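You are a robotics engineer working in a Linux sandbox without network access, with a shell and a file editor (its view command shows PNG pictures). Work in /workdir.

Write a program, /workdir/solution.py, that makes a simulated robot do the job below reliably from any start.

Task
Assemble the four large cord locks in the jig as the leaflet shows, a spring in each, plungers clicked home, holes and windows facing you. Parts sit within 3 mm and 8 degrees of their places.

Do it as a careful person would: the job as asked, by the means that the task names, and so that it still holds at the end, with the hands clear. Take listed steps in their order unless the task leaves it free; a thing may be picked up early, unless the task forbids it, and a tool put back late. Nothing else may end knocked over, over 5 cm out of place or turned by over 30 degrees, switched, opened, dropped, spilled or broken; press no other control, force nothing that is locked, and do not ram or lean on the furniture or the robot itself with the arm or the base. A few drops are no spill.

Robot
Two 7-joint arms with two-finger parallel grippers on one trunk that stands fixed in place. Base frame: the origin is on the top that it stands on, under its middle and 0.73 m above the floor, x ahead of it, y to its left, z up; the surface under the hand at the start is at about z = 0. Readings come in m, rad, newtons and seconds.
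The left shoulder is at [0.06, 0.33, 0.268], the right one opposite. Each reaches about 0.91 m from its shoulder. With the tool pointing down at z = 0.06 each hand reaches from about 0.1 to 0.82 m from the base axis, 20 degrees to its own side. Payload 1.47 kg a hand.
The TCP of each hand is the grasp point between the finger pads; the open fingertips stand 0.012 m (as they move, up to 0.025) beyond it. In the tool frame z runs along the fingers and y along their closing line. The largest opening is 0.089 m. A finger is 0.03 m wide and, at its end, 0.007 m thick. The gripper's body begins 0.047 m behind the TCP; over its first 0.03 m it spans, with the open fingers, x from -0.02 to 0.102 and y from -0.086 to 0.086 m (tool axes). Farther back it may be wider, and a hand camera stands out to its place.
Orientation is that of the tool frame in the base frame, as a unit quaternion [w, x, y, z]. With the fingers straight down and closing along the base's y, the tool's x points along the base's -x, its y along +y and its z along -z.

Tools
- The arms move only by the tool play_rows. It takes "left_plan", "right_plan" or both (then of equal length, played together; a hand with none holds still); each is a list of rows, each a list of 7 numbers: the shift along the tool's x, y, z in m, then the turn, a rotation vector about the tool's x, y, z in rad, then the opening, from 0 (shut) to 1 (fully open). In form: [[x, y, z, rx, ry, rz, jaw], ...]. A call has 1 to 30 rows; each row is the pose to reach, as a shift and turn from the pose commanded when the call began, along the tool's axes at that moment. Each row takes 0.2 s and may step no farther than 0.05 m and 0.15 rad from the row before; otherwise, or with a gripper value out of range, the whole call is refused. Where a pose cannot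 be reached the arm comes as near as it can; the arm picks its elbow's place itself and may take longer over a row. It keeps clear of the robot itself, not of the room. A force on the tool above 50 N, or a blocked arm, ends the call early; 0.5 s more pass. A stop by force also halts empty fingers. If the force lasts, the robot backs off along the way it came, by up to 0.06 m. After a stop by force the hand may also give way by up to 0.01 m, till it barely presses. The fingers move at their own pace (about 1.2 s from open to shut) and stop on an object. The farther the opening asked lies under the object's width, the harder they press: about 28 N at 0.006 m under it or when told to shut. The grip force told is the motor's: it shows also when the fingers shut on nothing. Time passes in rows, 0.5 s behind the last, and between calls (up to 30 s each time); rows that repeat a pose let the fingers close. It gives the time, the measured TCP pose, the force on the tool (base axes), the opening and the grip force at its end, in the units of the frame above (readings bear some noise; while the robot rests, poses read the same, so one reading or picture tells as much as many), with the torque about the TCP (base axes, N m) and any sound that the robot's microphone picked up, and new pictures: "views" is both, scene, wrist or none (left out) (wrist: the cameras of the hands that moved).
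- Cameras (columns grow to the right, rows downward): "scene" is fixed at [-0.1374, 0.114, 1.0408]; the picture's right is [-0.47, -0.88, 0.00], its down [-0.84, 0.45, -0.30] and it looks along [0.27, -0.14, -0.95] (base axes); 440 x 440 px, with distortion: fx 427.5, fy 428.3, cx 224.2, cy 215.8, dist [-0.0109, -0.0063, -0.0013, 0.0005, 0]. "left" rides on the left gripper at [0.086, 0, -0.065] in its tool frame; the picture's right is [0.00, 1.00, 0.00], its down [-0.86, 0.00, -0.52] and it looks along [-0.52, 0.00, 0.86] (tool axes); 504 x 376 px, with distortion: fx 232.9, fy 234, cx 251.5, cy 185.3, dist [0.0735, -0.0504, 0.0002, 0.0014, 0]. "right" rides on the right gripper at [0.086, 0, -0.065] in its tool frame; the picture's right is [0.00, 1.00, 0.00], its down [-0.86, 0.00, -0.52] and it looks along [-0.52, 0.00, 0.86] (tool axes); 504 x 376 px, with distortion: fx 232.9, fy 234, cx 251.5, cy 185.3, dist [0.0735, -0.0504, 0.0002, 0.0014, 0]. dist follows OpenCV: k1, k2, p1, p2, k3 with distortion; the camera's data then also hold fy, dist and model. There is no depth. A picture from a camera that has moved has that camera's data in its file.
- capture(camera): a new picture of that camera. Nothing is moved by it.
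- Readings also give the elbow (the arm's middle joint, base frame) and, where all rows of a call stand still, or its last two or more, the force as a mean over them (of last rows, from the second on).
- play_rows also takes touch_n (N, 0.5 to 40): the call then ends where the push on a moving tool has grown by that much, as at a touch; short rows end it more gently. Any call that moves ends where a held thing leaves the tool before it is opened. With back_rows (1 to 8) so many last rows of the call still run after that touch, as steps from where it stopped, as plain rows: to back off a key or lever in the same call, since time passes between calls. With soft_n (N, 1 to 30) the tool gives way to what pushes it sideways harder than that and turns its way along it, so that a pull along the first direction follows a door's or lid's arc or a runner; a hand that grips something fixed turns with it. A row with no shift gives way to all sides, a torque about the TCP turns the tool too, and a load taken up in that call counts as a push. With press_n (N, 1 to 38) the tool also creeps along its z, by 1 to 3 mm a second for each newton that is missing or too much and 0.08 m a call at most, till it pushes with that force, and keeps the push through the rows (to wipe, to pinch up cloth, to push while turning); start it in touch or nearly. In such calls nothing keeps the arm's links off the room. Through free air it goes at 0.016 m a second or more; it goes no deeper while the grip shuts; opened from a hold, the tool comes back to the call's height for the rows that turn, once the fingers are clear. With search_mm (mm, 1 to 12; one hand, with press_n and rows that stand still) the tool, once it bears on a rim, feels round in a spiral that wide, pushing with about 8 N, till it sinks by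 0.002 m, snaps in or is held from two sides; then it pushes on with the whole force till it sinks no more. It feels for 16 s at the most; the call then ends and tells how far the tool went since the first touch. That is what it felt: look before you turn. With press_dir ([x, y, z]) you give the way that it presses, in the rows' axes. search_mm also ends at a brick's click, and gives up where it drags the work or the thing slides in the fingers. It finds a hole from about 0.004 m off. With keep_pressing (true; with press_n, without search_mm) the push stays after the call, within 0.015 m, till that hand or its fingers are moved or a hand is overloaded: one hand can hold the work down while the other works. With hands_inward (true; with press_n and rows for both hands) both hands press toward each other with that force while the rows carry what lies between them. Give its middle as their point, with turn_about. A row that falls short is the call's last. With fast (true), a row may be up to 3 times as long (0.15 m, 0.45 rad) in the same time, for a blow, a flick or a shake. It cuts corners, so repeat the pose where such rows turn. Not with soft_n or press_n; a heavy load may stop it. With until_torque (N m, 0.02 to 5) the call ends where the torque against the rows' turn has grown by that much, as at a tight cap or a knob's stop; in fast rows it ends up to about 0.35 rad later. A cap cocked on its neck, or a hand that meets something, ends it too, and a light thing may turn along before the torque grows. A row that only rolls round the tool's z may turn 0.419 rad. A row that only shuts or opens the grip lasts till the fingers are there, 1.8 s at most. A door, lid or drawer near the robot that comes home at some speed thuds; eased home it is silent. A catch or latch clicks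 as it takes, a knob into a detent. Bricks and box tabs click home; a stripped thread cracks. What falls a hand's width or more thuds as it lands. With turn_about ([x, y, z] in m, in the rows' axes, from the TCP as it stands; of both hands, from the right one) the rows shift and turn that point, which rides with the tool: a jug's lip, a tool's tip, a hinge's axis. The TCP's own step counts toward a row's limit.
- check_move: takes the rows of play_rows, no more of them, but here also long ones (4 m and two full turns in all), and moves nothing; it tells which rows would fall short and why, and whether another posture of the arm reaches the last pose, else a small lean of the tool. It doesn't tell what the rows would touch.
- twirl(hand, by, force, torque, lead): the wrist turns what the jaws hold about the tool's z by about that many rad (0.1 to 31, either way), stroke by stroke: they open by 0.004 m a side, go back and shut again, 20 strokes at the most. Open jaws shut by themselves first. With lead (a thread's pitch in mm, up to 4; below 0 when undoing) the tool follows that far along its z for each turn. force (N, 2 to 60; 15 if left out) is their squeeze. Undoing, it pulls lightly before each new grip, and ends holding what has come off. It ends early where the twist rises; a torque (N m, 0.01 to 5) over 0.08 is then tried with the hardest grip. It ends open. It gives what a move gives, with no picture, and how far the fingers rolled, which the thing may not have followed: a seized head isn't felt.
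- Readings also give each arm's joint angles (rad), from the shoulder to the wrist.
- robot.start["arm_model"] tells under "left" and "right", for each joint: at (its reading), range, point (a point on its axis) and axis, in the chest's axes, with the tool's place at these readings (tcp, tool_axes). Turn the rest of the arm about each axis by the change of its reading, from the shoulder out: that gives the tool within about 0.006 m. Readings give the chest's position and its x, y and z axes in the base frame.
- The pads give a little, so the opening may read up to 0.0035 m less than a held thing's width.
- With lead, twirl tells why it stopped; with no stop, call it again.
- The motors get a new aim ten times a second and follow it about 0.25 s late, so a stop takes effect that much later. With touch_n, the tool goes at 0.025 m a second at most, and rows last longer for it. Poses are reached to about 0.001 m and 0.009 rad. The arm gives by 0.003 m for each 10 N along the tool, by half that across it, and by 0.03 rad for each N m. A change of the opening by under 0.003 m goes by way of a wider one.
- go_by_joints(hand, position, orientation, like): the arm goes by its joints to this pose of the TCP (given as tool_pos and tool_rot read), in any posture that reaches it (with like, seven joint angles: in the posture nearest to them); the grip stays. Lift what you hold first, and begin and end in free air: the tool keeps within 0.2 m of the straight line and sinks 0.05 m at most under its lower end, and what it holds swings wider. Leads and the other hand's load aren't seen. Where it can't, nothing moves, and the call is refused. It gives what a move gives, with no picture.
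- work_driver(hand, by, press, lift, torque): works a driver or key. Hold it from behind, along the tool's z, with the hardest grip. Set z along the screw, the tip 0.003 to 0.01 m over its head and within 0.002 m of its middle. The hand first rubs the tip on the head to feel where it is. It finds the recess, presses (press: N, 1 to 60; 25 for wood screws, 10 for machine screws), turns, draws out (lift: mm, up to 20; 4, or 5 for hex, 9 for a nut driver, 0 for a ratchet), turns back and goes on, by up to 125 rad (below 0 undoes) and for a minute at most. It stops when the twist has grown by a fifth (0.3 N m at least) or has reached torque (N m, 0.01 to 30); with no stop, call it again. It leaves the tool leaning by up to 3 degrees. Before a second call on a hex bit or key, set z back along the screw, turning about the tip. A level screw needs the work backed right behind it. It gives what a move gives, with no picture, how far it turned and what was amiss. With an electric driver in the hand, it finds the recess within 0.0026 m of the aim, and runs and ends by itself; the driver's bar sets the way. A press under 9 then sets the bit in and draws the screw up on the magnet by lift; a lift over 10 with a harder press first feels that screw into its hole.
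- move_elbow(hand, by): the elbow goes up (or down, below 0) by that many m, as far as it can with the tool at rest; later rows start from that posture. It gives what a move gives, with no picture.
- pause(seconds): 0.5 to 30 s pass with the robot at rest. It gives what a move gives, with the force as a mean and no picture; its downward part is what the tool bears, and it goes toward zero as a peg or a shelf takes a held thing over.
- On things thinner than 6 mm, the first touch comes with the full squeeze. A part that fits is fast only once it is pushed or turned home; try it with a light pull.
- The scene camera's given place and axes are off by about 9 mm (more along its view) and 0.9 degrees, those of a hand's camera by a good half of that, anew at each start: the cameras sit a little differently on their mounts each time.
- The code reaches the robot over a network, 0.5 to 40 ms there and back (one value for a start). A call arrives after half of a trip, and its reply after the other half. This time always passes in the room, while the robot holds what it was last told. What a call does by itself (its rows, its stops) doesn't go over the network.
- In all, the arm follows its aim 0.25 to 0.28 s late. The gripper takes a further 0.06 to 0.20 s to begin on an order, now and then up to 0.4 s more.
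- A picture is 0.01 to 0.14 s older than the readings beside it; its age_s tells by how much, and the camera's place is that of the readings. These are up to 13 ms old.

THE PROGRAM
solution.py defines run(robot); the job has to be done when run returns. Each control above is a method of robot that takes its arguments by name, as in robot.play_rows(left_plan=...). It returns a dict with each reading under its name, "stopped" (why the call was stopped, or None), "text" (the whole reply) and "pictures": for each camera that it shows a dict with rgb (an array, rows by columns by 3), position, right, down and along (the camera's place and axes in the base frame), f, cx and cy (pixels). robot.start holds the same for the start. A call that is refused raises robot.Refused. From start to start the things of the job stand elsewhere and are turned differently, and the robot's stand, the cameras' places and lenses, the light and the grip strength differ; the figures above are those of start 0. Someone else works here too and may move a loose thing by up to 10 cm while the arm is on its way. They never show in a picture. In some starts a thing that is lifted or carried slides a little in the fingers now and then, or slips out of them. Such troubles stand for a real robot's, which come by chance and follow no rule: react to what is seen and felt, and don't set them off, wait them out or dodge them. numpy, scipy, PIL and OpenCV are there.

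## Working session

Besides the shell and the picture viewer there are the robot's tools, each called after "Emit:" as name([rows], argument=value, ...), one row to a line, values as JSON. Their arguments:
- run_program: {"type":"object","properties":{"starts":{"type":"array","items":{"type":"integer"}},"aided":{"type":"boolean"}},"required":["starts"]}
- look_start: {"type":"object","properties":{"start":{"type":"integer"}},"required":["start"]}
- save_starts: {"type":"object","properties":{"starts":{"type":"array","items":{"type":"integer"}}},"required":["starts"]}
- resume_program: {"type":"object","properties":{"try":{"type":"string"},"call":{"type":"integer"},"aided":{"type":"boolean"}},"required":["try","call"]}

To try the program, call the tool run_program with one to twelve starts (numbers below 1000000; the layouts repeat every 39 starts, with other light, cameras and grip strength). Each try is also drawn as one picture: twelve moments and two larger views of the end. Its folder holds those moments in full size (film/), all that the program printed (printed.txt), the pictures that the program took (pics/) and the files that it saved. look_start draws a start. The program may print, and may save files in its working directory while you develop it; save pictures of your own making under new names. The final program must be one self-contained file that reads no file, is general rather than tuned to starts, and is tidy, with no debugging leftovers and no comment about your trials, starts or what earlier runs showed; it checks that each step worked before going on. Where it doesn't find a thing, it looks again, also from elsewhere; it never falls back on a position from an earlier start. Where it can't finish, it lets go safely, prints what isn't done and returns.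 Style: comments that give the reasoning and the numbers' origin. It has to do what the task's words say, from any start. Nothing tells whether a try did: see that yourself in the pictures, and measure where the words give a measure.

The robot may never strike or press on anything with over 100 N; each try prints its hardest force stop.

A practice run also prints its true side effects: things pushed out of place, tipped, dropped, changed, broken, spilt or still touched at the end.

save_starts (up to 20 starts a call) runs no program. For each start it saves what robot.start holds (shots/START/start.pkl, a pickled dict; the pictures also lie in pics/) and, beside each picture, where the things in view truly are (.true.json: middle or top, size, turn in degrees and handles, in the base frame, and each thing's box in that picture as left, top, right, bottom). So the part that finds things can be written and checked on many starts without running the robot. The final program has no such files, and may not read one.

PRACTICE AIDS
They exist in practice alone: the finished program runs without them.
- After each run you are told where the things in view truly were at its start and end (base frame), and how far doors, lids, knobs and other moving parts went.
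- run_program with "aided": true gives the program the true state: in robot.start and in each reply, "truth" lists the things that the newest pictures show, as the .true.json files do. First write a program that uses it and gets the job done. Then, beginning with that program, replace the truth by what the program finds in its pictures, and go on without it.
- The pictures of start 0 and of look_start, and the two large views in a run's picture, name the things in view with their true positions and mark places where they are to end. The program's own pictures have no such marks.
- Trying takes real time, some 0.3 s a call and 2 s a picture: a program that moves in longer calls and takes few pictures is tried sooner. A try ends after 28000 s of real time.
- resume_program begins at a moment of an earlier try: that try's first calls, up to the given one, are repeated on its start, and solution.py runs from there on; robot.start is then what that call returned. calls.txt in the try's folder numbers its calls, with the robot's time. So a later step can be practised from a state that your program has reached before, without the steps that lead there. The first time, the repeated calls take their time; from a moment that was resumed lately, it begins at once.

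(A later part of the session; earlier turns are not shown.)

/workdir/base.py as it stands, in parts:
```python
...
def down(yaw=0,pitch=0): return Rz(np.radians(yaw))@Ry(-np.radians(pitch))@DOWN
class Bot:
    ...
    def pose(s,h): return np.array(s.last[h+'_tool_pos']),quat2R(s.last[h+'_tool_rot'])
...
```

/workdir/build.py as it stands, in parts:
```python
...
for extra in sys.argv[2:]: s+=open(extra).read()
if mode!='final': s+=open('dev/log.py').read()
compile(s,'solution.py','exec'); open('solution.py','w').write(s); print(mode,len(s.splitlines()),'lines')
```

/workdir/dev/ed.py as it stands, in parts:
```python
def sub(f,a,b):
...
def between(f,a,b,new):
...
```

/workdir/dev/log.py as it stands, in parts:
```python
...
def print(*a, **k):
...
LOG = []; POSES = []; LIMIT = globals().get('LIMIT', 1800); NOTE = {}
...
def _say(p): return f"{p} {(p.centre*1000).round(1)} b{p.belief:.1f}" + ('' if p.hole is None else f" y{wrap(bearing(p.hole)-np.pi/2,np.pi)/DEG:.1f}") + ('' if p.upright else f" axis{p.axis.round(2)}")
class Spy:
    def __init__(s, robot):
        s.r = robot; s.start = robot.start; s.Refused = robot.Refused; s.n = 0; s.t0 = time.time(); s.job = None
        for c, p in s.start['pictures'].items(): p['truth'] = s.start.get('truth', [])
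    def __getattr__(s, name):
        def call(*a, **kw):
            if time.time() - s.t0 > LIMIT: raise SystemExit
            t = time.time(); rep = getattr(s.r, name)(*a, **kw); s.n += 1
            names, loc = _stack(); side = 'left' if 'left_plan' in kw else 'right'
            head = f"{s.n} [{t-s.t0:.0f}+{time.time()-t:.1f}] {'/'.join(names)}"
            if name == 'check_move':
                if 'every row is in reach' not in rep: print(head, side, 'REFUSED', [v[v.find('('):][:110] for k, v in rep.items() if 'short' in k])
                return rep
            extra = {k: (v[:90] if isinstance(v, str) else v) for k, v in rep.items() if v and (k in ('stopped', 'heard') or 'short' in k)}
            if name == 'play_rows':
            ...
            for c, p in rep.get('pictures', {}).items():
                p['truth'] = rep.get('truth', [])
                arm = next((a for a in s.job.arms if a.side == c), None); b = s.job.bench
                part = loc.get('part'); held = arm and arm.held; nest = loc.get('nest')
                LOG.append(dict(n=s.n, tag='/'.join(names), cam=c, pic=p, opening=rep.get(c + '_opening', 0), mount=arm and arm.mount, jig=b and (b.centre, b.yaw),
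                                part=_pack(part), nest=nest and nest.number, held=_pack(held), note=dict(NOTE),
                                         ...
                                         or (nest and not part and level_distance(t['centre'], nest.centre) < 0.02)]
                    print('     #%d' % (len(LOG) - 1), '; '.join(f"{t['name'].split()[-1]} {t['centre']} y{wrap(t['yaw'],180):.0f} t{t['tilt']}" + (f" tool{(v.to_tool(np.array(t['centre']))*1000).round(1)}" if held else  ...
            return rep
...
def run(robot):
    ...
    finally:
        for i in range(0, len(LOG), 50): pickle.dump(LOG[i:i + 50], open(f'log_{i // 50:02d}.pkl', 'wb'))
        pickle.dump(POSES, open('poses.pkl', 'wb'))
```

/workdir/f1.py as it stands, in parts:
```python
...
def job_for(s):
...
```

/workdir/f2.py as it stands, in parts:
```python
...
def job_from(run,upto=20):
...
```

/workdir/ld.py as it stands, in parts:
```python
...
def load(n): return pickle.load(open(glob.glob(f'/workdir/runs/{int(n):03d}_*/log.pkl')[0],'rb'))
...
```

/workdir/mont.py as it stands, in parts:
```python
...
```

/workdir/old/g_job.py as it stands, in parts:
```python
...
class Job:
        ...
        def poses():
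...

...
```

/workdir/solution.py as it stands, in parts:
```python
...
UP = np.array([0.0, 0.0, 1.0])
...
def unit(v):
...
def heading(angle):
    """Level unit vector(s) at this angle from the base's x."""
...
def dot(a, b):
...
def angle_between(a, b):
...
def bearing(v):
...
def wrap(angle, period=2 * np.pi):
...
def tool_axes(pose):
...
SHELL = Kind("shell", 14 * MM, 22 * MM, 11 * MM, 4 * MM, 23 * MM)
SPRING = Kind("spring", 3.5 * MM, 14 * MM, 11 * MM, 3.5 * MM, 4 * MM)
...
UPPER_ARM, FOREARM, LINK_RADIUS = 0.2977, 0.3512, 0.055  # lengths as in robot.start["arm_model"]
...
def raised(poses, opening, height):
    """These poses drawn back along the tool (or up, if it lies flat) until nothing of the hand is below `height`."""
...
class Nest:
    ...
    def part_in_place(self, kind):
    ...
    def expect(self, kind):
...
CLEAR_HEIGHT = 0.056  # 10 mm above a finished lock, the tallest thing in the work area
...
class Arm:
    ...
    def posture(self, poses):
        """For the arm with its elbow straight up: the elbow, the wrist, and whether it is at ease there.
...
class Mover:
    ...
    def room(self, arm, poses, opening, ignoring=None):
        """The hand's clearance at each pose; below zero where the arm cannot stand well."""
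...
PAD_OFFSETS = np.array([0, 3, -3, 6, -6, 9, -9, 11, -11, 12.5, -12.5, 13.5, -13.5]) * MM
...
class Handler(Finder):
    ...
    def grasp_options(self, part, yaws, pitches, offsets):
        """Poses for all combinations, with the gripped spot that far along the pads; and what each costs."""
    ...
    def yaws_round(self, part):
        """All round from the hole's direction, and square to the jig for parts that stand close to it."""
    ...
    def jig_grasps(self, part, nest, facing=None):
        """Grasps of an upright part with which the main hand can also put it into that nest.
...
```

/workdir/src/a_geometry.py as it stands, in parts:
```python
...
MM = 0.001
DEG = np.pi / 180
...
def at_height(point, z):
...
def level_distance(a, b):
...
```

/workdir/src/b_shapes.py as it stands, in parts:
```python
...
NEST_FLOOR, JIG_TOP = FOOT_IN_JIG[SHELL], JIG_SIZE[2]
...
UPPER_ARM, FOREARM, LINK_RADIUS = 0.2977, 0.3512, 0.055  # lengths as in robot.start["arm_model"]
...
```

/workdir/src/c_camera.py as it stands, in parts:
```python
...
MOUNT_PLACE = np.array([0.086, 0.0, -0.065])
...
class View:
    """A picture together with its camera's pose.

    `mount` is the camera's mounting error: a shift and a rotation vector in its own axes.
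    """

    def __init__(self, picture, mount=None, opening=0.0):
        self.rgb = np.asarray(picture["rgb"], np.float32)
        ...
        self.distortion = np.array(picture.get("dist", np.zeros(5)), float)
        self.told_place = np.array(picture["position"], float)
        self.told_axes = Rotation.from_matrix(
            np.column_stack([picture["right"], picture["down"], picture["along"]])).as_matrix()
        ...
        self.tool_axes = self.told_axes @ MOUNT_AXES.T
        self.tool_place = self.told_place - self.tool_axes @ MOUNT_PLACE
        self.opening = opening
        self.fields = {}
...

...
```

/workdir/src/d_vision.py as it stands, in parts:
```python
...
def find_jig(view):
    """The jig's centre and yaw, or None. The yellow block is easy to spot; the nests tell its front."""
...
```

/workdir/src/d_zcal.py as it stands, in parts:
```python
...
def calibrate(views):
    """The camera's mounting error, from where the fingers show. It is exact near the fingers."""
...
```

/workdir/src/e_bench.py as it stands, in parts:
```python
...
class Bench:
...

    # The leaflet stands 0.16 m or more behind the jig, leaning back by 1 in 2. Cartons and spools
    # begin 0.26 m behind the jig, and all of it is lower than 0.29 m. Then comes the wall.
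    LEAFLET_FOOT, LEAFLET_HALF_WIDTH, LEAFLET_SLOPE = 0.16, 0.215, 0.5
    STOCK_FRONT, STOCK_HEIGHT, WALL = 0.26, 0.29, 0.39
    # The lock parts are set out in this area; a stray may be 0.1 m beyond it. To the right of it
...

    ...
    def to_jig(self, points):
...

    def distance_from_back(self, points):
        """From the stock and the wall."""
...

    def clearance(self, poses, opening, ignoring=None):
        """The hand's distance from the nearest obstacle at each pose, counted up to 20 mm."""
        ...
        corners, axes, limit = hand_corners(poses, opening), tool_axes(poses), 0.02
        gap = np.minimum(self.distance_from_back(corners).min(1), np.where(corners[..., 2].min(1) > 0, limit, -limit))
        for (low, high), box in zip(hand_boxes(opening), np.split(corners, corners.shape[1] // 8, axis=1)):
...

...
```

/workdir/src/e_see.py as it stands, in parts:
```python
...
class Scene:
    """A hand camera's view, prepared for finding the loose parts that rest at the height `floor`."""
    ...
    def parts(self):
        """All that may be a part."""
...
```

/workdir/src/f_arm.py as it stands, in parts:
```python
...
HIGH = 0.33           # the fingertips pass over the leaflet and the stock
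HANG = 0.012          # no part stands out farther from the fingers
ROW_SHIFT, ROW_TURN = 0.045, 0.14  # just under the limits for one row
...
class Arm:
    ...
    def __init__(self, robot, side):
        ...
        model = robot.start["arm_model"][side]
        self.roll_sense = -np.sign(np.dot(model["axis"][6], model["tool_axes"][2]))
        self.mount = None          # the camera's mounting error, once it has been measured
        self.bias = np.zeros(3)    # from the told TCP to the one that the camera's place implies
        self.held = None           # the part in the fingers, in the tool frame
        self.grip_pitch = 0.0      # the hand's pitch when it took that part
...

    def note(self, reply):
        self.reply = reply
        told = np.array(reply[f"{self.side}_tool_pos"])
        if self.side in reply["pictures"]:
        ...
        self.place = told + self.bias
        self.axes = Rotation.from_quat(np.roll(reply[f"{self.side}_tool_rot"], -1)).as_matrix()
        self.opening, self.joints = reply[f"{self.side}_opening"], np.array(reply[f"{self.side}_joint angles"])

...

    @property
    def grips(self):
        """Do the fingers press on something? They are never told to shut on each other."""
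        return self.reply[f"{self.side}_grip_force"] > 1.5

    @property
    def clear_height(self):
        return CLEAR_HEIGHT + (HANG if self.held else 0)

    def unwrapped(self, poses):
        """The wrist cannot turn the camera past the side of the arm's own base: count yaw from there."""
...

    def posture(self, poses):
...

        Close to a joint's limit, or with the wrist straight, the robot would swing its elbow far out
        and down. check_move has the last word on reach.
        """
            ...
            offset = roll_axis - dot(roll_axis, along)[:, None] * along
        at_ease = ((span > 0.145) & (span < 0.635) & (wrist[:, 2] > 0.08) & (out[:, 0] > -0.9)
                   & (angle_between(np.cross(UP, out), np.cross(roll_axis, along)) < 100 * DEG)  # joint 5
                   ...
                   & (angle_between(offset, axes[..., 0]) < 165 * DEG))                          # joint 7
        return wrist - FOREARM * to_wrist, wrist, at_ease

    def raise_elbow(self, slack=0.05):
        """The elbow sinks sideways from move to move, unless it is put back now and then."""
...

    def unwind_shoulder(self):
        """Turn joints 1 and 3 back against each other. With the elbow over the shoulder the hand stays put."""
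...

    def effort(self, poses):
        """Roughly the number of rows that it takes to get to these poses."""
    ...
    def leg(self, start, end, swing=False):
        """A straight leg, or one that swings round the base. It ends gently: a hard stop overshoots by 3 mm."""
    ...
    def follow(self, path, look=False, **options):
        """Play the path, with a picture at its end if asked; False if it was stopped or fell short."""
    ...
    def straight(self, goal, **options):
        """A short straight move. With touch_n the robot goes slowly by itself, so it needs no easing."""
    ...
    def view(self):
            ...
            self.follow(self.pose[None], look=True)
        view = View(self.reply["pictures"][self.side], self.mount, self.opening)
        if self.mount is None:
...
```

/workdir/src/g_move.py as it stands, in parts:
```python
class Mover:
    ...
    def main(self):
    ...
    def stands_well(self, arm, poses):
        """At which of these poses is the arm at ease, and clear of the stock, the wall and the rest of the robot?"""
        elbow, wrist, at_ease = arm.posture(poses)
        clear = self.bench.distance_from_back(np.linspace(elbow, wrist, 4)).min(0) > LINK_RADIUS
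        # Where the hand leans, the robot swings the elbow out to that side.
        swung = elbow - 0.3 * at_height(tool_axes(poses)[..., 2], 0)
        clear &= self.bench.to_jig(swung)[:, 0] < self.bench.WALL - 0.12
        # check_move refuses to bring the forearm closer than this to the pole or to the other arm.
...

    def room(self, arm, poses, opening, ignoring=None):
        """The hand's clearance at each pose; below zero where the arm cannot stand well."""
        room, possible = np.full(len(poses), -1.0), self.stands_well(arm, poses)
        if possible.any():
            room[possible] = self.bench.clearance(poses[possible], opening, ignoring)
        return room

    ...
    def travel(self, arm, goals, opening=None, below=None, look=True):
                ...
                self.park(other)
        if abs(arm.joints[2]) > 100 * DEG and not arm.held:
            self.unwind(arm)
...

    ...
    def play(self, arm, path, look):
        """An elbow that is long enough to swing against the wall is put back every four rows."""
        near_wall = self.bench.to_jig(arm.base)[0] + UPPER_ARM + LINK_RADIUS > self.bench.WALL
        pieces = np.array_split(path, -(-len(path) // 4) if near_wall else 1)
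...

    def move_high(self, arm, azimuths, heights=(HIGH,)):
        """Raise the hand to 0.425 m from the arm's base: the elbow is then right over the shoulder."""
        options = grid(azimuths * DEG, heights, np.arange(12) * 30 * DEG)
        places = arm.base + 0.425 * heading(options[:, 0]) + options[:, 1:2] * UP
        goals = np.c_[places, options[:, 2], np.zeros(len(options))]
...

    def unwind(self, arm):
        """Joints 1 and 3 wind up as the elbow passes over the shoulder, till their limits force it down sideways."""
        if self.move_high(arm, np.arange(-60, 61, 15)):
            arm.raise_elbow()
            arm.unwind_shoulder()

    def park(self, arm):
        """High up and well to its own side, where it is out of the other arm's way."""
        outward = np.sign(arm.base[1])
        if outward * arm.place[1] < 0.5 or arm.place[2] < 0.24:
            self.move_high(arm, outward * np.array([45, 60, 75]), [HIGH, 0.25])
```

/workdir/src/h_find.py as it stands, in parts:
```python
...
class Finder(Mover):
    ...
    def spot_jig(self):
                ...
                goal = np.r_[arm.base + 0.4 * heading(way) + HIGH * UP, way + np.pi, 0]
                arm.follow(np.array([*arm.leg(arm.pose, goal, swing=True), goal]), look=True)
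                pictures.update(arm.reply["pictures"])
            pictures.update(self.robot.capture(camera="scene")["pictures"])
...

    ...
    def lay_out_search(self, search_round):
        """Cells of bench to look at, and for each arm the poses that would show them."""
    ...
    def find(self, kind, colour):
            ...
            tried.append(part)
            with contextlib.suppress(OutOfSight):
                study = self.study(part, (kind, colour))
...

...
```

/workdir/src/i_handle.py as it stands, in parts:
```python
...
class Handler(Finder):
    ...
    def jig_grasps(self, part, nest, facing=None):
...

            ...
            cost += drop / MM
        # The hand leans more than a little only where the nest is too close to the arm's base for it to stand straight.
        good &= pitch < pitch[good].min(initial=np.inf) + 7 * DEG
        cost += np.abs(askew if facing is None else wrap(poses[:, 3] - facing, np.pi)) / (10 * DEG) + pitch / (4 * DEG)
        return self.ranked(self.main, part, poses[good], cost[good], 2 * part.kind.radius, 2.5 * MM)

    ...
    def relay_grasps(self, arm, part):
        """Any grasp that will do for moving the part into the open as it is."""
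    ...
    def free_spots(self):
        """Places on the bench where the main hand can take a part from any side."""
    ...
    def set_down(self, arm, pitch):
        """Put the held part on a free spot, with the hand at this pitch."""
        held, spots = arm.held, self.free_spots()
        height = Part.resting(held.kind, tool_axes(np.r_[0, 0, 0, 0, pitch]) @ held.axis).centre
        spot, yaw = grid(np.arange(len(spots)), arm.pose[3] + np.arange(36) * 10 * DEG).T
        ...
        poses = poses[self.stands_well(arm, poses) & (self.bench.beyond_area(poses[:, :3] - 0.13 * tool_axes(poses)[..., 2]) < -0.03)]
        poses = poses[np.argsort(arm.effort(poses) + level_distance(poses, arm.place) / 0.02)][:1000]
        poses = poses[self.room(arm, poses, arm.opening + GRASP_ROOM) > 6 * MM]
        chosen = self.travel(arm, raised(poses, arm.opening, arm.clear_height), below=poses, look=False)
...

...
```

```bash
cd /workdir; cat > /tmp/q.py <<'E'
import sys; sys.path.insert(0,'/workdir')
from ld import *
np.set_printoptions(precision=2)
for f in sorted(glob.glob('runs/0[23]*/poses.pkl')):
    P=pickle.load(open(f,'rb')); Q=np.array([p[2] for p in P])
    if len(Q) and ((np.abs(Q[:,4])>1.9)|(Q[:,5]<0.05)).any(): print(f,len(Q),((np.abs(Q[:,4])>1.9)).sum(),(Q[:,5]<0.05).sum(),np.argmax((np.abs(Q[:,4])>1.9)|(Q[:,5]<0.05)))
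P=pickle.load(open('runs/031_start154/poses.pkl','rb'))
for p in P[5:18]: print(p[0][0],(p[1][:3]*1000).round(),(p[1][3:]/DEG).round(),np.array(p[2]),np.array(p[3]))
E
python /tmp/q.py; grep -E "^[0-9]" runs/031_start154/trace.txt | sed -n 8,60p | grep -v REFUSED | cut -c1-220 | head -16;  grep -E "^[0-9]" runs/031_start154/trace.txt | sed -n 8,45p | grep REFUSED | cut -d'(' -f2 | cut -c1-50 | sed -E 's/row [0-9]+//' | uniq -c
```

```text
runs/026_start81/poses.pkl 65 0 1 38
runs/027_start121/poses.pkl 225 0 1 44
runs/027_start129/poses.pkl 242 0 1 192
runs/028_start133/poses.pkl 203 0 1 6
runs/031_start154/poses.pkl 632 535 540 7
l [275.  48. 110.] [-90.  -0.] [ 0.29 -0.23  0.64  2.61  0.21  0.73  2.33] [0.02 0.31 0.56]
l [103.  36.  57.] [-120.   38.] [ 1.06 -0.29  0.22  3.    1.7   0.53  0.75] [0.03 0.35 0.56]
l [113.  53.  82.] [-120.   38.] [ 2.44 -1.   -1.22  2.88  1.96 -0.45  0.14] [0.27 0.45 0.44]
l [89. 53. 57.] [-162.   38.] [ 2.9  -1.1  -1.69  2.43  2.48 -0.72 -1.13] [0.32 0.34 0.4 ]
l [106.  59.  82.] [-162.   38.] [ 2.88 -0.87 -1.79  2.36  2.85 -0.72 -1.54] [0.29 0.34 0.45]
l [428. 118. 330.] [-180.    0.] [ 2.91 -0.69 -1.73  1.33  2.46 -1.66 -2.07] [0.26 0.32 0.49]
l [137.  18. 141.] [-166.    0.] [ 0.48  0.19  0.94  2.17  2.94 -0.87 -1.35] [0.12 0.25 0.55]
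l [ 333. -140.  140.] [-195.    0.] [ 0.73  1.06  0.88  0.92  2.4  -1.42 -2.  ] [0.24 0.12 0.38]
l [298. 281. 141.] [-146.   -0.] [-1.7   0.3   2.09  2.46  2.79 -0.86 -1.92] [0.1  0.4  0.55]
l [469. 220. 330.] [-120.    0.] [-0.39  0.55  1.11  1.3   2.66 -1.58 -1.45] [0.24 0.35 0.5 ]
l [156. 190. 140.] [-145.   -0.] [-1.26  0.52  2.51  2.71  2.75 -0.9  -0.97] [0.12 0.43 0.54]
l [272. -38. 330.] [-180.    0.] [ 0.36  0.57  1.18  1.31  2.62 -1.58 -1.67] [0.21 0.22 0.51]
l [ 203. -197.  140.] [-255.    0.] [ 1.05  1.04  0.73  0.87  2.52 -1.4  -2.85] [0.16 0.08 0.38]
14 [70+4.5] do/attempt/take_turn/fetch/find/study/go_close t46 l 17 [102.6  35.8  56.9] [-120.1   38.1] o 0.0577 g 0.1 F [-0.2, 0.1, -0.2] 
18 [82+2.4] do/attempt/take_turn/fetch/find/study/go_close/lift t50 l 6 [112.6  53.1  81.7] [-119.9   38.2] o 0.0577 g 0.0 F [-0.3, -0.7, -0.7] 
19 [84+1.2] do/attempt/take_turn/fetch/find/study/go_close/raise_elbow move_elbow  [[0.227, 0.4189, 0.4952], [0.0238, -0.371, 0.561]] t: 52.1 left_tool_pos: [0.1127, 0.053, 0.0816] left_tool_rot: [0.164, 0.818, 0.473, -0
26 [89+4.0] do/attempt/take_turn/fetch/find/study/go_close t56 l 16 [89.  53.3 57.4] [-161.5   38.2] o 0.0577 g 0.1 F [0.1, 0.2, 0.4] 
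27 [96+1.9] do/attempt/take_turn/fetch/pick/grip/hover/raise_elbow move_elbow  [[0.2908, 0.3115, 0.4574], [0.0238, -0.371, 0.561]] t: 58.6 left_tool_pos: [0.0889, 0.0533, 0.0572] left_tool_rot: [0.053, 0.933, 0.153, -0.3
31 [99+1.4] do/attempt/take_turn/fetch/pick/grip/hover/lift t60 l 6 [106.3  58.9  81.8] [-161.5   38.2] o 0.0577 g 0.2 F [-0.5, 0.5, 0.2] 
32 [101+0.8] do/attempt/take_turn/fetch/pick/grip/hover/raise_elbow move_elbow  [[0.2823, 0.3303, 0.4617], [0.0238, -0.371, 0.561]] t: 61.4 left_tool_pos: [0.1061, 0.0593, 0.0815] left_tool_rot: [0.053, 0.933, 0.153, -0.
42 [109+0.6] do/attempt/take_turn/fetch/move_into_open/survey/look_somewhere_new/unwind/move_high/raise_elbow move_elbow  [[0.2813, 0.3253, 0.4728], [0.0238, -0.371, 0.561]] t: 62.7 left_tool_pos: [0.1062, 0.0593, 0.0814
52 [114+3.0] do/attempt/take_turn/fetch/move_into_open/survey/look_somewhere_new/unwind/move_high t67 l 17 [428.4 118.5 330. ] [-179.8    0. ] o 0.0577 g 0.0 F [0.2, 0.5, -0.3] 
53 [117+1.3] do/attempt/take_turn/fetch/move_into_open/survey/look_somewhere_new/unwind/raise_elbow move_elbow  [[0.2448, 0.3113, 0.5041], [0.0238, -0.371, 0.561]] t: 67.8 left_tool_pos: [0.4284, 0.1181, 0.3301] left_too
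54 [118+3.3] do/attempt/take_turn/fetch/move_into_open/survey/look_somewhere_new/unwind/unwind_shoulder go_by_joints  [[0.2264, 0.2992, 0.5086], [0.0238, -0.371, 0.561]] t: 72.0 left_tool_pos: [0.4279, 0.118, 0.3301] lef
55 [121+1.3] do/attempt/take_turn/fetch/move_into_open/survey/look_somewhere_new/raise_elbow move_elbow  [[0.2203, 0.2906, 0.5148], [0.0238, -0.371, 0.561]] t: 72.9 left_tool_pos: [0.428, 0.118, 0.3304] left_tool_rot: [0
57 [123+3.8] do/attempt/take_turn/fetch/move_into_open/survey/look_somewhere_new t76 l 15 [137.1  17.8 140.7] [-165.8    0.1] o 0.0885 g 0.0 F [0.4, -0.1, -0.6] 
58 [132+1.4] do/attempt/take_turn/fetch/move_into_open/survey/look_somewhere_new/raise_elbow move_elbow  [[0.1174, 0.2514, 0.5518], [0.0238, -0.371, 0.561]] t: 78.7 left_tool_pos: [0.1372, 0.0178, 0.1408] left_tool_rot: 
60 [134+3.1] do/attempt/take_turn/fetch/move_into_open/survey/look_somewhere_new t82 l 12 [ 332.8 -140.2  140.3] [165.2   0.1] o 0.089 g 0.0 F [0.4, -0.2, -0.2] 
61 [141+1.6] do/attempt/take_turn/fetch/move_into_open/survey/look_somewhere_new/raise_elbow move_elbow  [[0.2373, 0.1208, 0.3803], [0.0238, -0.371, 0.561]] t: 84.1 left_tool_pos: [0.3328, -0.1402, 0.1403] left_tool_rot:
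     28 : joint 1 at its end 
```

```bash
cd /workdir; cat > /tmp/t.py <<'E'
import numpy as np
def run(robot):
    s=robot.start
    print(s['left_joint angles'],s['left_tool_pos'],s['left_tool_rot'],s['left_elbow'])
    p=s['left_tool_pos']; az=np.arctan2(p[1]-0.33,p[0]-0.06)
    for like in ([-az,0,0,2.0,0,1.25,np.pi+s['left_joint angles'][6]-2*np.pi*(s['left_joint angles'][6]>0)],):
        try:
            r=robot.go_by_joints(hand='left',position=p,orientation=s['left_tool_rot'],like=[float(x) for x in like]); print(r['text'][:900])
        except robot.Refused as e: print('refused',e)
E
cp solution.py /tmp/dev_solution.py; cp /tmp/t.py solution.py; sed -n 50,56p runs/031_start154/calls.txt; cat > /tmp/q.py <<'E'
import sys; sys.path.insert(0,'/workdir')
from ld import *
np.set_printoptions(precision=2)
for f,k in (('026_start81',38),('027_start121',44),('027_start129',192),('028_start133',6)):
    P=pickle.load(open(f'runs/{f}/poses.pkl','rb')); print(f)
    for p in P[k-1:k+2]: print('  ',p[0][0],(p[1][:3]*1000).round(),(p[1][3:]/DEG).round(),np.array(p[2]),np.array(p[3]))
s=pickle.load(open('shots/0/start.pkl','rb')); print([s['arm_model'][k]['axis'][0] for k in ('left','right')])
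E
python /tmp/q.py
```

```text
50 62.9 s check_move
51 62.9 s check_move
52 66.8 s play_rows
53 67.8 s move_elbow
54 72.0 s go_by_joints
55 72.9 s move_elbow
56 73.0 s check_move
026_start81
   l [328. 172.  54.] [ 1. -0.] [ 0.64 -0.17 -0.11  2.81 -0.04  0.49 -2.57] [0.07 0.33 0.57]
   l [358. 179.  60.] [13. 38.] [-0.69 -0.63  1.3   2.91 -1.29 -0.1  -0.92] [-0.03  0.19  0.51]
   l [332. 202.  59.] [83. 38.] [-0.07  0.14  0.84  2.52 -0.69  1.1  -0.4 ] [0.14 0.3  0.55]
027_start121
   l [302. 366.  73.] [-113.   38.] [-0.14 -0.03 -0.34  2.62  0.43  1.13  0.38] [0.1  0.35 0.56]
   l [347. 385.  73.] [-22.  38.] [ 0.51 -0.53 -1.58  3.14 -1.07 -0.14  2.73] [-0.04  0.45  0.52]
   l [312. 385.  83.] [-104.   38.] [ 0.92 -1.32 -1.57  2.57 -0.75  1.34  1.51] [-0.07  0.59  0.34]
027_start129
   l [352. -50.  79.] [ 1. -0.] [ 0.56  0.27  0.36  2.19 -0.14  0.71 -2.11] [0.16 0.25 0.54]
   l [195. -12.  58.] [-30.  38.] [-0.15 -0.65  1.48  2.85 -0.99 -0.17 -1.2 ] [-0.1   0.25  0.5 ]
   l [185.  30.  82.] [-13.  -0.] [ 1.13 -0.21  0.05  2.74  0.03  0.61 -2.21] [0.06 0.33 0.57]
028_start133
   l [258.  50. 110.] [-90.   0.] [ 0.21 -0.31  0.76  2.65  0.32  0.74  2.28] [-0.    0.3   0.56]
   l [115.  57.  58.] [-120.   38.] [ 2.08 -0.69 -1.72  3.13 -0.99  0.03  2.4 ] [0.2  0.47 0.49]
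   l [110. 105.  58.] [-228.   38.] [ 2.76 -1.27 -1.62  2.48 -0.81  1.55  1.15] [0.34 0.39 0.35]
[[0.0, 0.0, -1.0], [0.0, 0.0, 1.0]]
```

Emit:
resume_program(try="031_start154", call=54, aided=true)

```text
start 154: the program ran to its end; ended at 77 s after 1 calls; force stops 0; side effects: none; picture: runs/033_start154/film.png
truly, at the start (base frame, m): large lock shell middle [0.316, 0.362, 0.011], turned -113.0 degrees; lock spring middle [0.228, 0.225, 0.007], turned -150.0 degrees; large lock shell middle [0.3, 0.241, 0.011], turned 140.0 degrees; lock spring middle [0.232, -0.003, 0.007], turned 22.0 degrees; large lock shell middle [0.119, 0.066, 0.011], turned 60.0 degrees; lock spring middle [0.3, 0.034, 0.007], turned -46.0 degrees; large lock shell middle [0.214, 0.151, 0.011], turned -82.0 degrees; lock spring middle [0.339, -0.14, 0.007], turned 142.0 degrees; large lock plunger middle [0.168, -0.079, 0.01], turned -173.0 degrees; large lock plunger middle [0.266, -0.266, 0.01], turned -93.0 degrees; large lock plunger middle [0.405, 0.045, 0.01], turned -164.0 degrees; large lock plunger middle [0.192, 0.11, 0.01], turned -56.0 degrees; stock carton middle [0.585, 0.353, 0.147], turned -85.0 degrees; stock carton middle [0.585, 0.347, 0.105], turned -89.0 degrees; stock carton middle [0.585, 0.353, 0.063], turned -93.0 degrees; stock carton middle [0.585, 0.347, 0.021], turned -88.0 degrees
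truly, at the end (base frame, m): large lock shell middle [0.316, 0.362, 0.011], turned -113.0 degrees; large lock shell middle [0.3, 0.241, 0.011], turned 140.0 degrees; lock spring middle [0.232, -0.003, 0.007], turned 22.0 degrees; large lock shell middle [0.119, 0.066, 0.011], turned 60.0 degrees; lock spring middle [0.3, 0.034, 0.007], turned -46.0 degrees; large lock shell middle [0.214, 0.151, 0.011], turned -82.0 degrees; large lock plunger middle [0.168, -0.079, 0.01], turned -173.0 degrees; large lock plunger middle [0.405, 0.045, 0.01], turned -164.0 degrees; large lock plunger middle [0.192, 0.11, 0.01], turned -56.0 degrees; cord lock leaflet middle [0.539, 0.065, 0.133], turned -90.0 degrees; buckle leaflet middle [0.554, -0.63, 0.133], turned -90.0 degrees; spring block middle [0.36, 0.07, 0.006], turned -90.0 degrees; stock carton middle [0.585, 0.353, 0.147], turned -85.0 degrees; stock carton middle [0.585, 0.347, 0.105], turned -89.0 degrees; stock carton middle [0.585, 0.353, 0.063], turned -93.0 degrees; stock carton middle [0.585, 0.347, 0.021], turned -88.0 degrees
[-0.093, 0.503, 1.011, 1.302, 2.719, -1.552, -2.278] [0.428, 0.1181, 0.3302] [0.001, 1.0, 0.001, 0.002] [0.2271, 0.3015, 0.5106]
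t: 77.4
left_tool_pos: [0.4281, 0.1184, 0.3306]
left_tool_rot: [0.003, 1.0, 0.0, 0.001]
left_wrist_force: [0.4, 0.5, -0.1]
left_moment: [0.0, -0.04, 0.0]
left_opening: 0.0577
left_grip_force: 0.1
left_joint angles: [0.806, -0.197, -0.257, 1.951, -0.047, 1.377, 0.562]
left_elbow: [0.0664, 0.344, 0.5649]
right_tool_pos: [0.3625, -0.6335, 0.3301]
right_tool_rot: [0.0, 0.707, 0.708, 0.001]
right_wrist_force: [-0.3, 0.4, 0.1]
right_moment: [-0.01, 0.03, 0.0]
right_opening: 0.0888
right_grip_force: 0.0
right_joint angles: [0.082, -0.25, -0.764, 1.93, -0.173, 1.396, -2.21]
right_elbow: [0.0285, -0.3692, 0.5613]
chest position: [0.0001, -0.0001, 0.2682]
chest axes: [[1.0, 0.0, 0.0], [0.0, 1.0, 0.0], [0.0, 0.0, 1.0]]
```

```bash
cd /workdir; cp /tmp/dev_solution.py solution.py; cat > /tmp/q.py <<'E'
import sys; sys.path.insert(0,'/workdir')
from f2 import *
np.set_printoptions(precision=2)
def model(arm,poses):
        axes = tool_axes(poses)
        along, shoulder = axes[..., 2], arm.base + 0.268 * UP
        offset = heading(bearing(poses[:, :3] - arm.base))
        for _ in range(6):
            wrist = poses[:, :3] - 0.247 * along - 0.076 * unit(offset)
            span, out = np.linalg.norm(wrist - shoulder, axis=1), heading(bearing(wrist - shoulder))
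            slope = (np.arcsin((wrist - shoulder)[:, 2] / span) - np.arccos(np.clip((span ** 2 + FOREARM ** 2 - UPPER_ARM ** 2) / (2 * span * FOREARM), -1, 1)))
            to_wrist, roll_axis = (np.cos(s)[:, None] * out + np.sin(s)[:, None] * UP for s in (slope, slope - 12.8 * DEG))
            offset = roll_axis - dot(roll_axis, along)[:, None] * along
        return np.c_[span*1000,angle_between(np.cross(UP, out), np.cross(roll_axis, along))/DEG,angle_between(roll_axis, along)/DEG]
j=job_for(0); arm=[a for a in j.arms if a.side=='left'][0]
rows=[]
for f in sorted(glob.glob('runs/0[23]*/poses.pkl')):
    if '031_start154' in f: continue
    P=[p for p in pickle.load(open(f,'rb')) if p[0]=='left']
    if not P: continue
    X=np.array([p[1] for p in P]); Q=np.array([p[2] for p in P]); El=np.array([p[3] for p in P])
    M=model(arm,X); Mr=model(arm,raised(X,0.05,CLEAR_HEIGHT)); e=arm.posture(X)[0]
    rows.append(np.c_[X,M,Mr,Q[:,3:6],np.linalg.norm(El-e,axis=1)])
R=np.vstack(rows); print(len(R))
for r in R[np.argsort(R[:,13])[:22]]: print((r[:3]*1000).round(),(r[3:5]/DEG).round(),r[5:8].round(),r[8:11].round(),r[11:])
print('154',model(arm,np.array([[.103,.036,.057,-120*DEG,38*DEG],[.113,.053,.082,-120*DEG,38*DEG]])).round())
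for lo,hi in ((0,20),(20,25),(25,30),(30,35),(35,40),(40,60)):
    m=(R[:,7]>=lo)&(R[:,7]<hi); print(lo,hi,m.sum(),'leaning',(m&(R[:,4]>0.2)).sum(),'j6<.2',(R[m,13]<0.2).sum())
E
python /tmp/q.py; cat > /tmp/q2.py <<'E'
import sys; sys.path.insert(0,'/workdir')
from f2 import *
j=job_from('031_start171',0); b=j.bench; a=j.main
for n in b.nests: n.expect(SHELL); n.expect(SPRING)
n=b.nests[3]; p=replace(n.part_in_place(SHELL),centre=np.array([.2659,.2964,.026]),hole=heading(3*DEG))
for way in np.arange(0,180,30)*DEG:
    g=j.jig_grasps(p,n,way); print(len(g.poses),g.poses[:2].round(3))
poses,cost=j.grasp_options(p,j.yaws_round(p),[0,6,11,15],PAD_OFFSETS); r=j.room(a,poses,0.036,p)
for pit in (0,6,11,15):
    m=(np.abs(poses[:,4]/DEG-pit)<1)&(r>0.0025); print(pit,sorted(set((wrap(poses[m,3])/DEG).round())))
E
python /tmp/q2.py
```

```text
17543
[195. -12.  58.] [-30.  38.] [254.  97.  26.] [231.  85.  27.] [ 2.85 -0.99 -0.17  0.19]
[347. 385.  73.] [-22.  38.] [166.  97.  22.] [150.  86.  22.] [ 3.14 -1.07 -0.14  0.15]
[358. 179.  60.] [13. 38.] [220.  95.  27.] [198.  82.  29.] [ 2.91 -1.29 -0.1   0.18]
[115.  57.  58.] [-120.   38.] [165.  90.  29.] [140.  70.  35.] [ 3.13 -0.99  0.03  0.2 ]
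[184.  80.  59.] [-109.   38.] [170.  84.  32.] [151.  67.  38.] [ 3.14 -0.72  0.09  0.2 ]
[426. 789.  60.] [-270.   38.] [443.  77.  25.] [428.  74.  26.] [ 2.14 -0.63  0.1   0.11]
[415. -34.  59.] [ 0. 38.] [383.  80.  29.] [368.  74.  31.] [ 2.39 -0.65  0.12  0.13]
[329. 176.  59.] [11. 38.] [197.  94.  28.] [173.  78.  31.] [ 2.95 -1.5   0.13  0.11]
[302.  31.  61.] [ 0. 38.] [279.  81.  33.] [266.  73.  36.] [ 2.76 -0.76  0.14  0.15]
[350. 198.  59.] [18. 38.] [207.  92.  29.] [186.  78.  32.] [ 2.92 -1.44  0.15  0.11]
[352. 287.  59.] [-59.  38.] [194.  79.  35.] [180.  66.  40.] [3.03 0.81 0.2  0.14]
[213.  94.  60.] [-100.   38.] [169.  87.  30.] [148.  70.  35.] [ 3.07 -1.29  0.21  0.25]
[381. 248.  59.] [31. 25.] [224.  65.  20.] [210.  53.  25.] [ 2.9  -0.83  0.22  0.05]
[303.  96. 109.] [-187.  -28.] [206.  53.  22.] [206.  53.  22.] [ 2.98 -0.22  0.23  0.08]
[303.  96. 109.] [-187.  -28.] [207.  53.  22.] [207.  53.  22.] [ 2.98 -0.19  0.23  0.09]
[ 363. -146.   58.] [-95.  38.] [425.  82.  23.] [407.  78.  25.] [2.15 1.25 0.24 0.05]
[356. 243.  59.] [21. 38.] [194.  98.  26.] [166.  81.  28.] [ 2.94 -1.68  0.25  0.07]
[ 176. -137.   60.] [-108.   38.] [354.  99.  20.] [333.  92.  21.] [2.4  1.72 0.25 0.03]
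[337. -86.  60.] [-94.  38.] [370.  90.  24.] [351.  84.  25.] [2.35 1.46 0.25 0.05]
[425. 716.  58.] [90. 38.] [400.  80.  28.] [385.  75.  29.] [ 2.25 -1.14  0.26  0.07]
[ 372. -226.   58.] [-20.  38.] [487.  69.  27.] [472.  66.  29.] [ 1.91 -0.76  0.26  0.07]
[366. 289. 108.] [-223.  -28.] [175.  50.  23.] [175.  50.  23.] [ 3.08 -0.07  0.27  0.1 ]
154 [[183.  97.  27.]
 [155.  78.  30.]]
0 20 0 leaning 0 j6<.2 0
20 25 980 leaning 83 j6<.2 2
25 30 1783 leaning 150 j6<.2 6
30 35 2950 leaning 153 j6<.2 2
35 40 2547 leaning 213 j6<.2 0
40 60 5526 leaning 1777 j6<.2 0
0 []
0 []
0 []
0 []
0 []
0 []
0 [np.float64(-177.0), np.float64(-167.0), np.float64(-157.0), np.float64(-47.0), np.float64(-37.0), np.float64(-27.0), np.float64(13.0), np.float64(23.0), np.float64(133.0), np.float64(143.0), np.float64(153.0), np.float64(163.0), np.float64(173.0), np.float64(180.0)]
6 [np.float64(-177.0), np.float64(-167.0), np.float64(-157.0), np.float64(-147.0), np.float64(-137.0), np.float64(-127.0), np.float64(113.0), np.float64(153.0), np.float64(163.0), np.float64(173.0), np.float64(180.0)]
11 [np.float64(-177.0), np.float64(-167.0), np.float64(-157.0), np.float64(-147.0), np.float64(-137.0), np.float64(-127.0), np.float64(-117.0), np.float64(-107.0), np.float64(90.0), np.float64(93.0), np.float64(103.0), np.float64(113.0), np.float64(153.0), np.float64(163.0), np.float64(173.0), np.float64(180.0)]
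15 [np.float64(-177.0), np.float64(-167.0), np.float64(-157.0), np.float64(-147.0), np.float64(-137.0), np.float64(-127.0), np.float64(-117.0), np.float64(-107.0), np.float64(-97.0), np.float64(83.0), np.float64(90.0), np.float64(93.0), np.float64(103.0), np.float64(113.0), np.float64(153.0), np.float64(163.0), np.float64(173.0), np.float64(180.0)]
```

```bash
cd /workdir; cat > /tmp/e4.py <<'E'
import sys; sys.path.insert(0,'dev')
from ed import *
# --- the camera's place comes from the TCP
sub('c_camera.py','''    `mount` is the camera's mounting error: a shift and a rotation vector in its own axes.
    """

    def __init__(self, picture, mount=None, opening=0.0):''','''    `mount` is the camera's mounting error: a shift and a rotation vector in its own axes. The told place of
    a hand camera can be 5 mm off its usual seat on the hand, so it is reckoned from the TCP, if that is given.
    """

    def __init__(self, picture, mount=None, opening=0.0, tcp=None):''')
sub('c_camera.py','''        self.told_place = np.array(picture["position"], float)
''','')
sub('c_camera.py','''        self.tool_place = self.told_place - self.tool_axes @ MOUNT_PLACE
''','''        self.told_place = np.array(picture["position"], float) if tcp is None else tcp + self.tool_axes @ MOUNT_PLACE
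        self.tool_place = self.told_place - self.tool_axes @ MOUNT_PLACE
''')
between('f_arm.py','        self.roll_sense =','        self.held = None','''        self.swing_sense = np.sign(model["axis"][0][2])
        self.roll_sense = -np.sign(np.dot(model["axis"][6], model["tool_axes"][2]))
        # The TCP reads about 1 mm off, always the same way. The camera's place shows how, if it is on its usual seat.
        self.bias = at_height(View(robot.start["pictures"][side]).tool_place - robot.start[f"{side}_tool_pos"], 0)
        self.bias *= np.linalg.norm(self.bias) < 1.7 * MM
        self.mount = None          # the camera's mounting error, once it has been measured
''')
between('f_arm.py','        told = np.array(reply','        self.axes = Rotation','''        self.place = reply[f"{self.side}_tool_pos"] + self.bias
''')
sub('f_arm.py','self.mount, self.opening)','self.mount, self.opening, self.place)')
# --- posture
between('f_arm.py','        at_ease = ((span','        return wrist - FOREARM','''        twist, bend = angle_between(np.cross(UP, out), np.cross(roll_axis, along)), angle_between(roll_axis, along)  # joints 5, 6
        at_ease = ((span > 0.145) & (span < 0.635) & (wrist[:, 2] > 0.08) & (out[:, 0] > -0.9)
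                   & (twist < np.minimum(bend + 42 * DEG, 100 * DEG)) & (np.abs(bend - 95 * DEG) < 75 * DEG)
                   & (angle_between(offset, axes[..., 0]) < 165 * DEG))  # joint 7
''')
sub('f_arm.py','''        Close to a joint's limit, or with the wrist straight, the robot would swing its elbow far out
        and down. check_move has the last word on reach.''','''        Close to a joint's limit, or with the wrist straight, the robot would swing its elbow far out
        and down, or flip its wrist. check_move has the last word on reach.''')
between('f_arm.py','    def unwind_shoulder','        with contextlib','''    @property
    def wound_up(self):
        """Joints 1 and 3 wind up against each other as the elbow passes over the shoulder; or the wrist has flipped."""
        return abs(self.joints[2]) > 100 * DEG or abs(self.joints[4]) > 125 * DEG

    def take_plain_posture(self):
        """With the hand high and upright and the elbow over the shoulder. The angles are those of the robot at rest."""
        azimuth = bearing(self.place - self.base)
        like = [self.swing_sense * azimuth, 0, 0, 2.0, 0, 1.25, self.roll_sense * wrap(self.pose[3] - azimuth - np.pi)]
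''')
sub('g_move.py','if abs(arm.joints[2]) > 100 * DEG and not arm.held:','if arm.wound_up and not arm.held:')
between('g_move.py','    def unwind','    def park','''    def unwind(self, arm):
        """A wrist that flips back swings the hand out by up to 0.2 m, so this is done well away from the walls."""
        azimuths = np.arange(-60, 61, 15)
        if self.move_high(arm, azimuths[self.bench.distance_from_walls(arm.base + HIGH_RADIUS * heading(azimuths * DEG)) > 0.25]):
            arm.raise_elbow()
            arm.take_plain_posture()

''')
sub('g_move.py','''        """Raise the hand to 0.425 m from the arm's base: the elbow is then right over the shoulder."""
''','')
sub('g_move.py','arm.base + 0.425 *','arm.base + HIGH_RADIUS *')
sub('f_arm.py','''HANG = 0.012 ''','''HIGH_RADIUS = 0.425   # with the hand that high and this far from the base, the elbow is right over the shoulder
HANG = 0.012 ''')
sub('g_move.py','''            self.move_high(arm, outward * np.array([45, 60, 75]), [HIGH, 0.25])''','''            if not self.move_high(arm, outward * np.array([45, 60, 75]), [HIGH, 0.25]):
                self.move_high(arm, outward * np.array([25, 35]), [HIGH, 0.25])''')
# --- the side wall
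sub('e_bench.py','''all of it is lower than 0.29 m. Then comes the wall.
''','''all of it is lower than 0.29 m. Then comes the wall; another
    # one stands at the right end of the bench.
''')
sub('e_bench.py','STOCK_FRONT, STOCK_HEIGHT, WALL = 0.26, 0.29, 0.39','STOCK_FRONT, STOCK_HEIGHT, WALL, SIDE_WALL = 0.26, 0.29, 0.39, -1.1')
between('e_bench.py','    def distance_from_back','    def clearance','''    def distance_from_walls(self, points):
        ahead, left, _ = np.moveaxis(self.to_jig(points), -1, 0)
        return np.minimum(self.WALL - ahead, left - self.SIDE_WALL)

    def distance_from_room(self, points):
        """From the stock and the walls."""
        ahead, _, height = np.moveaxis(self.to_jig(points), -1, 0)
        return np.minimum(np.maximum(self.STOCK_FRONT - ahead, height - self.STOCK_HEIGHT), self.distance_from_walls(points))

''')
sub('e_bench.py','self.distance_from_back(corners)','self.distance_from_room(corners)')
sub('g_move.py','distance_from_back','distance_from_room')
sub('g_move.py','self.bench.to_jig(swung)[:, 0] < self.bench.WALL - 0.12','self.bench.distance_from_walls(swung) > 0.12')
sub('g_move.py','near_wall = self.bench.to_jig(arm.base)[0] + UPPER_ARM + LINK_RADIUS > self.bench.WALL','near_wall = self.bench.distance_from_walls(arm.base) < UPPER_ARM + LINK_RADIUS')
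sub('g_move.py','clear of the stock, the wall and','clear of the stock, the walls and')
sub('g_move.py','swing against the wall','swing against a wall')
# --- memory: a few poses at a time
sub('g_move.py','''        room, possible = np.full(len(poses), -1.0), self.stands_well(arm, poses)
        if possible.any():
            room[possible] = self.bench.clearance(poses[possible], opening, ignoring)
''','''        room, possible = np.full(len(poses), -1.0), np.flatnonzero(self.stands_well(arm, poses))
        for first in range(0, len(possible), 200):  # in batches, to keep the arrays small
            batch = possible[first:first + 200]
            room[batch] = self.bench.clearance(poses[batch], opening, ignoring)
''')
# --- grasps
sub('i_handle.py','''        # The hand leans more than a little only where the nest is too close to the arm's base for it to stand straight.
        good &= pitch < pitch[good].min(initial=np.inf) + 7 * DEG
''','''        if part.floor != NEST_FLOOR:  # a loose part is rather moved first than put in with more lean than the nest calls for
            good &= pitch < pitch[good].min(initial=np.inf) + 7 * DEG
''')
between('i_handle.py','        poses = poses[np.argsort(arm.effort(poses) + level','        poses = poses[self.room(arm, poses, arm.opening + G','''        off_easy_reach = np.abs(level_distance(poses, self.main.base) - 0.38)
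        poses = poses[np.argsort(arm.effort(poses) + level_distance(poses, arm.place) / 0.02 + off_easy_reach / 0.015)][:1000]
''')
sub('i_handle.py','''        """Put the held part on a free spot, with the hand at this pitch."""
        held, spots = arm.held, self.free_spots()
''','''        """Put the held part on a free spot other than the one that it came from, with the hand at this pitch."""
        held, spots = arm.held, self.free_spots()
        spots = spots[level_distance(spots, arm.place) > 0.03]
''')
sub('h_find.py','''arm.follow(np.array([*arm.leg(arm.pose, goal, swing=True), goal]), look=True)
''','''arm.follow(np.array([*arm.leg(arm.pose, goal, swing=True), goal]), look=True, touch_n=8)  # walls may be near
''')
sub('dev/log.py',"""                p['truth'] = rep.get('truth', [])
                arm = next((a for a in s.job.arms if a.side == c), None); b = s.job.bench
""","""                p['truth'] = rep.get('truth', [])
                arm = next((a for a in s.job.arms if a.side == c), None); b = s.job.bench
                if arm: p['position'] = View(p, tcp=rep[c + '_tool_pos'] + arm.bias).told_place
""")
sub('dev/log.py',"""        for i in range(0, len(LOG), 50): pickle.dump(LOG[i:i + 50], open(f'log_{i // 50:02d}.pkl', 'wb'))
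""","""        flush(); import resource; print('   peak MB', resource.getrusage(resource.RUSAGE_SELF).ru_maxrss // 1024)
""")
sub('dev/log.py',"class Spy:","""DONE = [0]
def flush():
    if LOG: pickle.dump(LOG, open(f'log_{DONE[0] // 25:02d}.pkl', 'wb')); DONE[0] += len(LOG); LOG.clear()
class Spy:""")
sub('dev/log.py',"% (len(LOG) - 1)","% (DONE[0] + len(LOG) - 1)")
sub('dev/log.py',"            return rep\n        return call","                if len(LOG) == 25: flush()\n            return rep\n        return call")
E
cat > /tmp/mem.py <<'E'
import sys; sys.path.insert(0,'/workdir')
from f2 import *
import tracemalloc
j=job_for(33); tracemalloc.start()
def m(n,f):
    tracemalloc.reset_peak(); t=time.time(); f(); print(n,tracemalloc.get_traced_memory()[1]//2**20,'MB',round(time.time()-t,1),'s')
m('search',lambda:j.lay_out_search(0))
for p in j.bench.parts[::3]:
    m(str(p)+' jig',lambda:j.jig_grasps(p,j.bench.nests[0])); m('relay',lambda:j.relay_grasps(j.main,p))
v=View(j.robot.start['pictures']['left'],None,0.0888); m('cal',lambda:calibrate([v])); m('scene',lambda:Scene(v,j.bench).parts()); m('jig',lambda:find_jig(View(j.robot.start['pictures']['scene'])))
E
python /tmp/mem.py; python /tmp/e4.py; echo after; python /tmp/mem.py; python /tmp/q2.py | head -6
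```

```text
search 16 MB 0.5 s
black shell jig 87 MB 0.5 s
relay 281 MB 1.1 s
black shell jig 87 MB 0.4 s
relay 140 MB 0.4 s
steel spring jig 39 MB 0.1 s
relay 102 MB 0.3 s
black plunger jig 13 MB 0.1 s
relay 70 MB 0.2 s
cal 121 MB 0.3 s
scene 49 MB 0.2 s
jig 55 MB 1.4 s
after
search 4 MB 0.5 s
black shell jig 9 MB 0.5 s
relay 22 MB 0.5 s
black shell jig 9 MB 0.4 s
relay 16 MB 0.3 s
steel spring jig 9 MB 0.2 s
relay 16 MB 0.2 s
black plunger jig 7 MB 0.1 s
relay 18 MB 0.2 s
cal 121 MB 0.4 s
scene 49 MB 0.2 s
jig 56 MB 1.5 s
0 []
0 []
0 []
0 []
0 []
0 []
```

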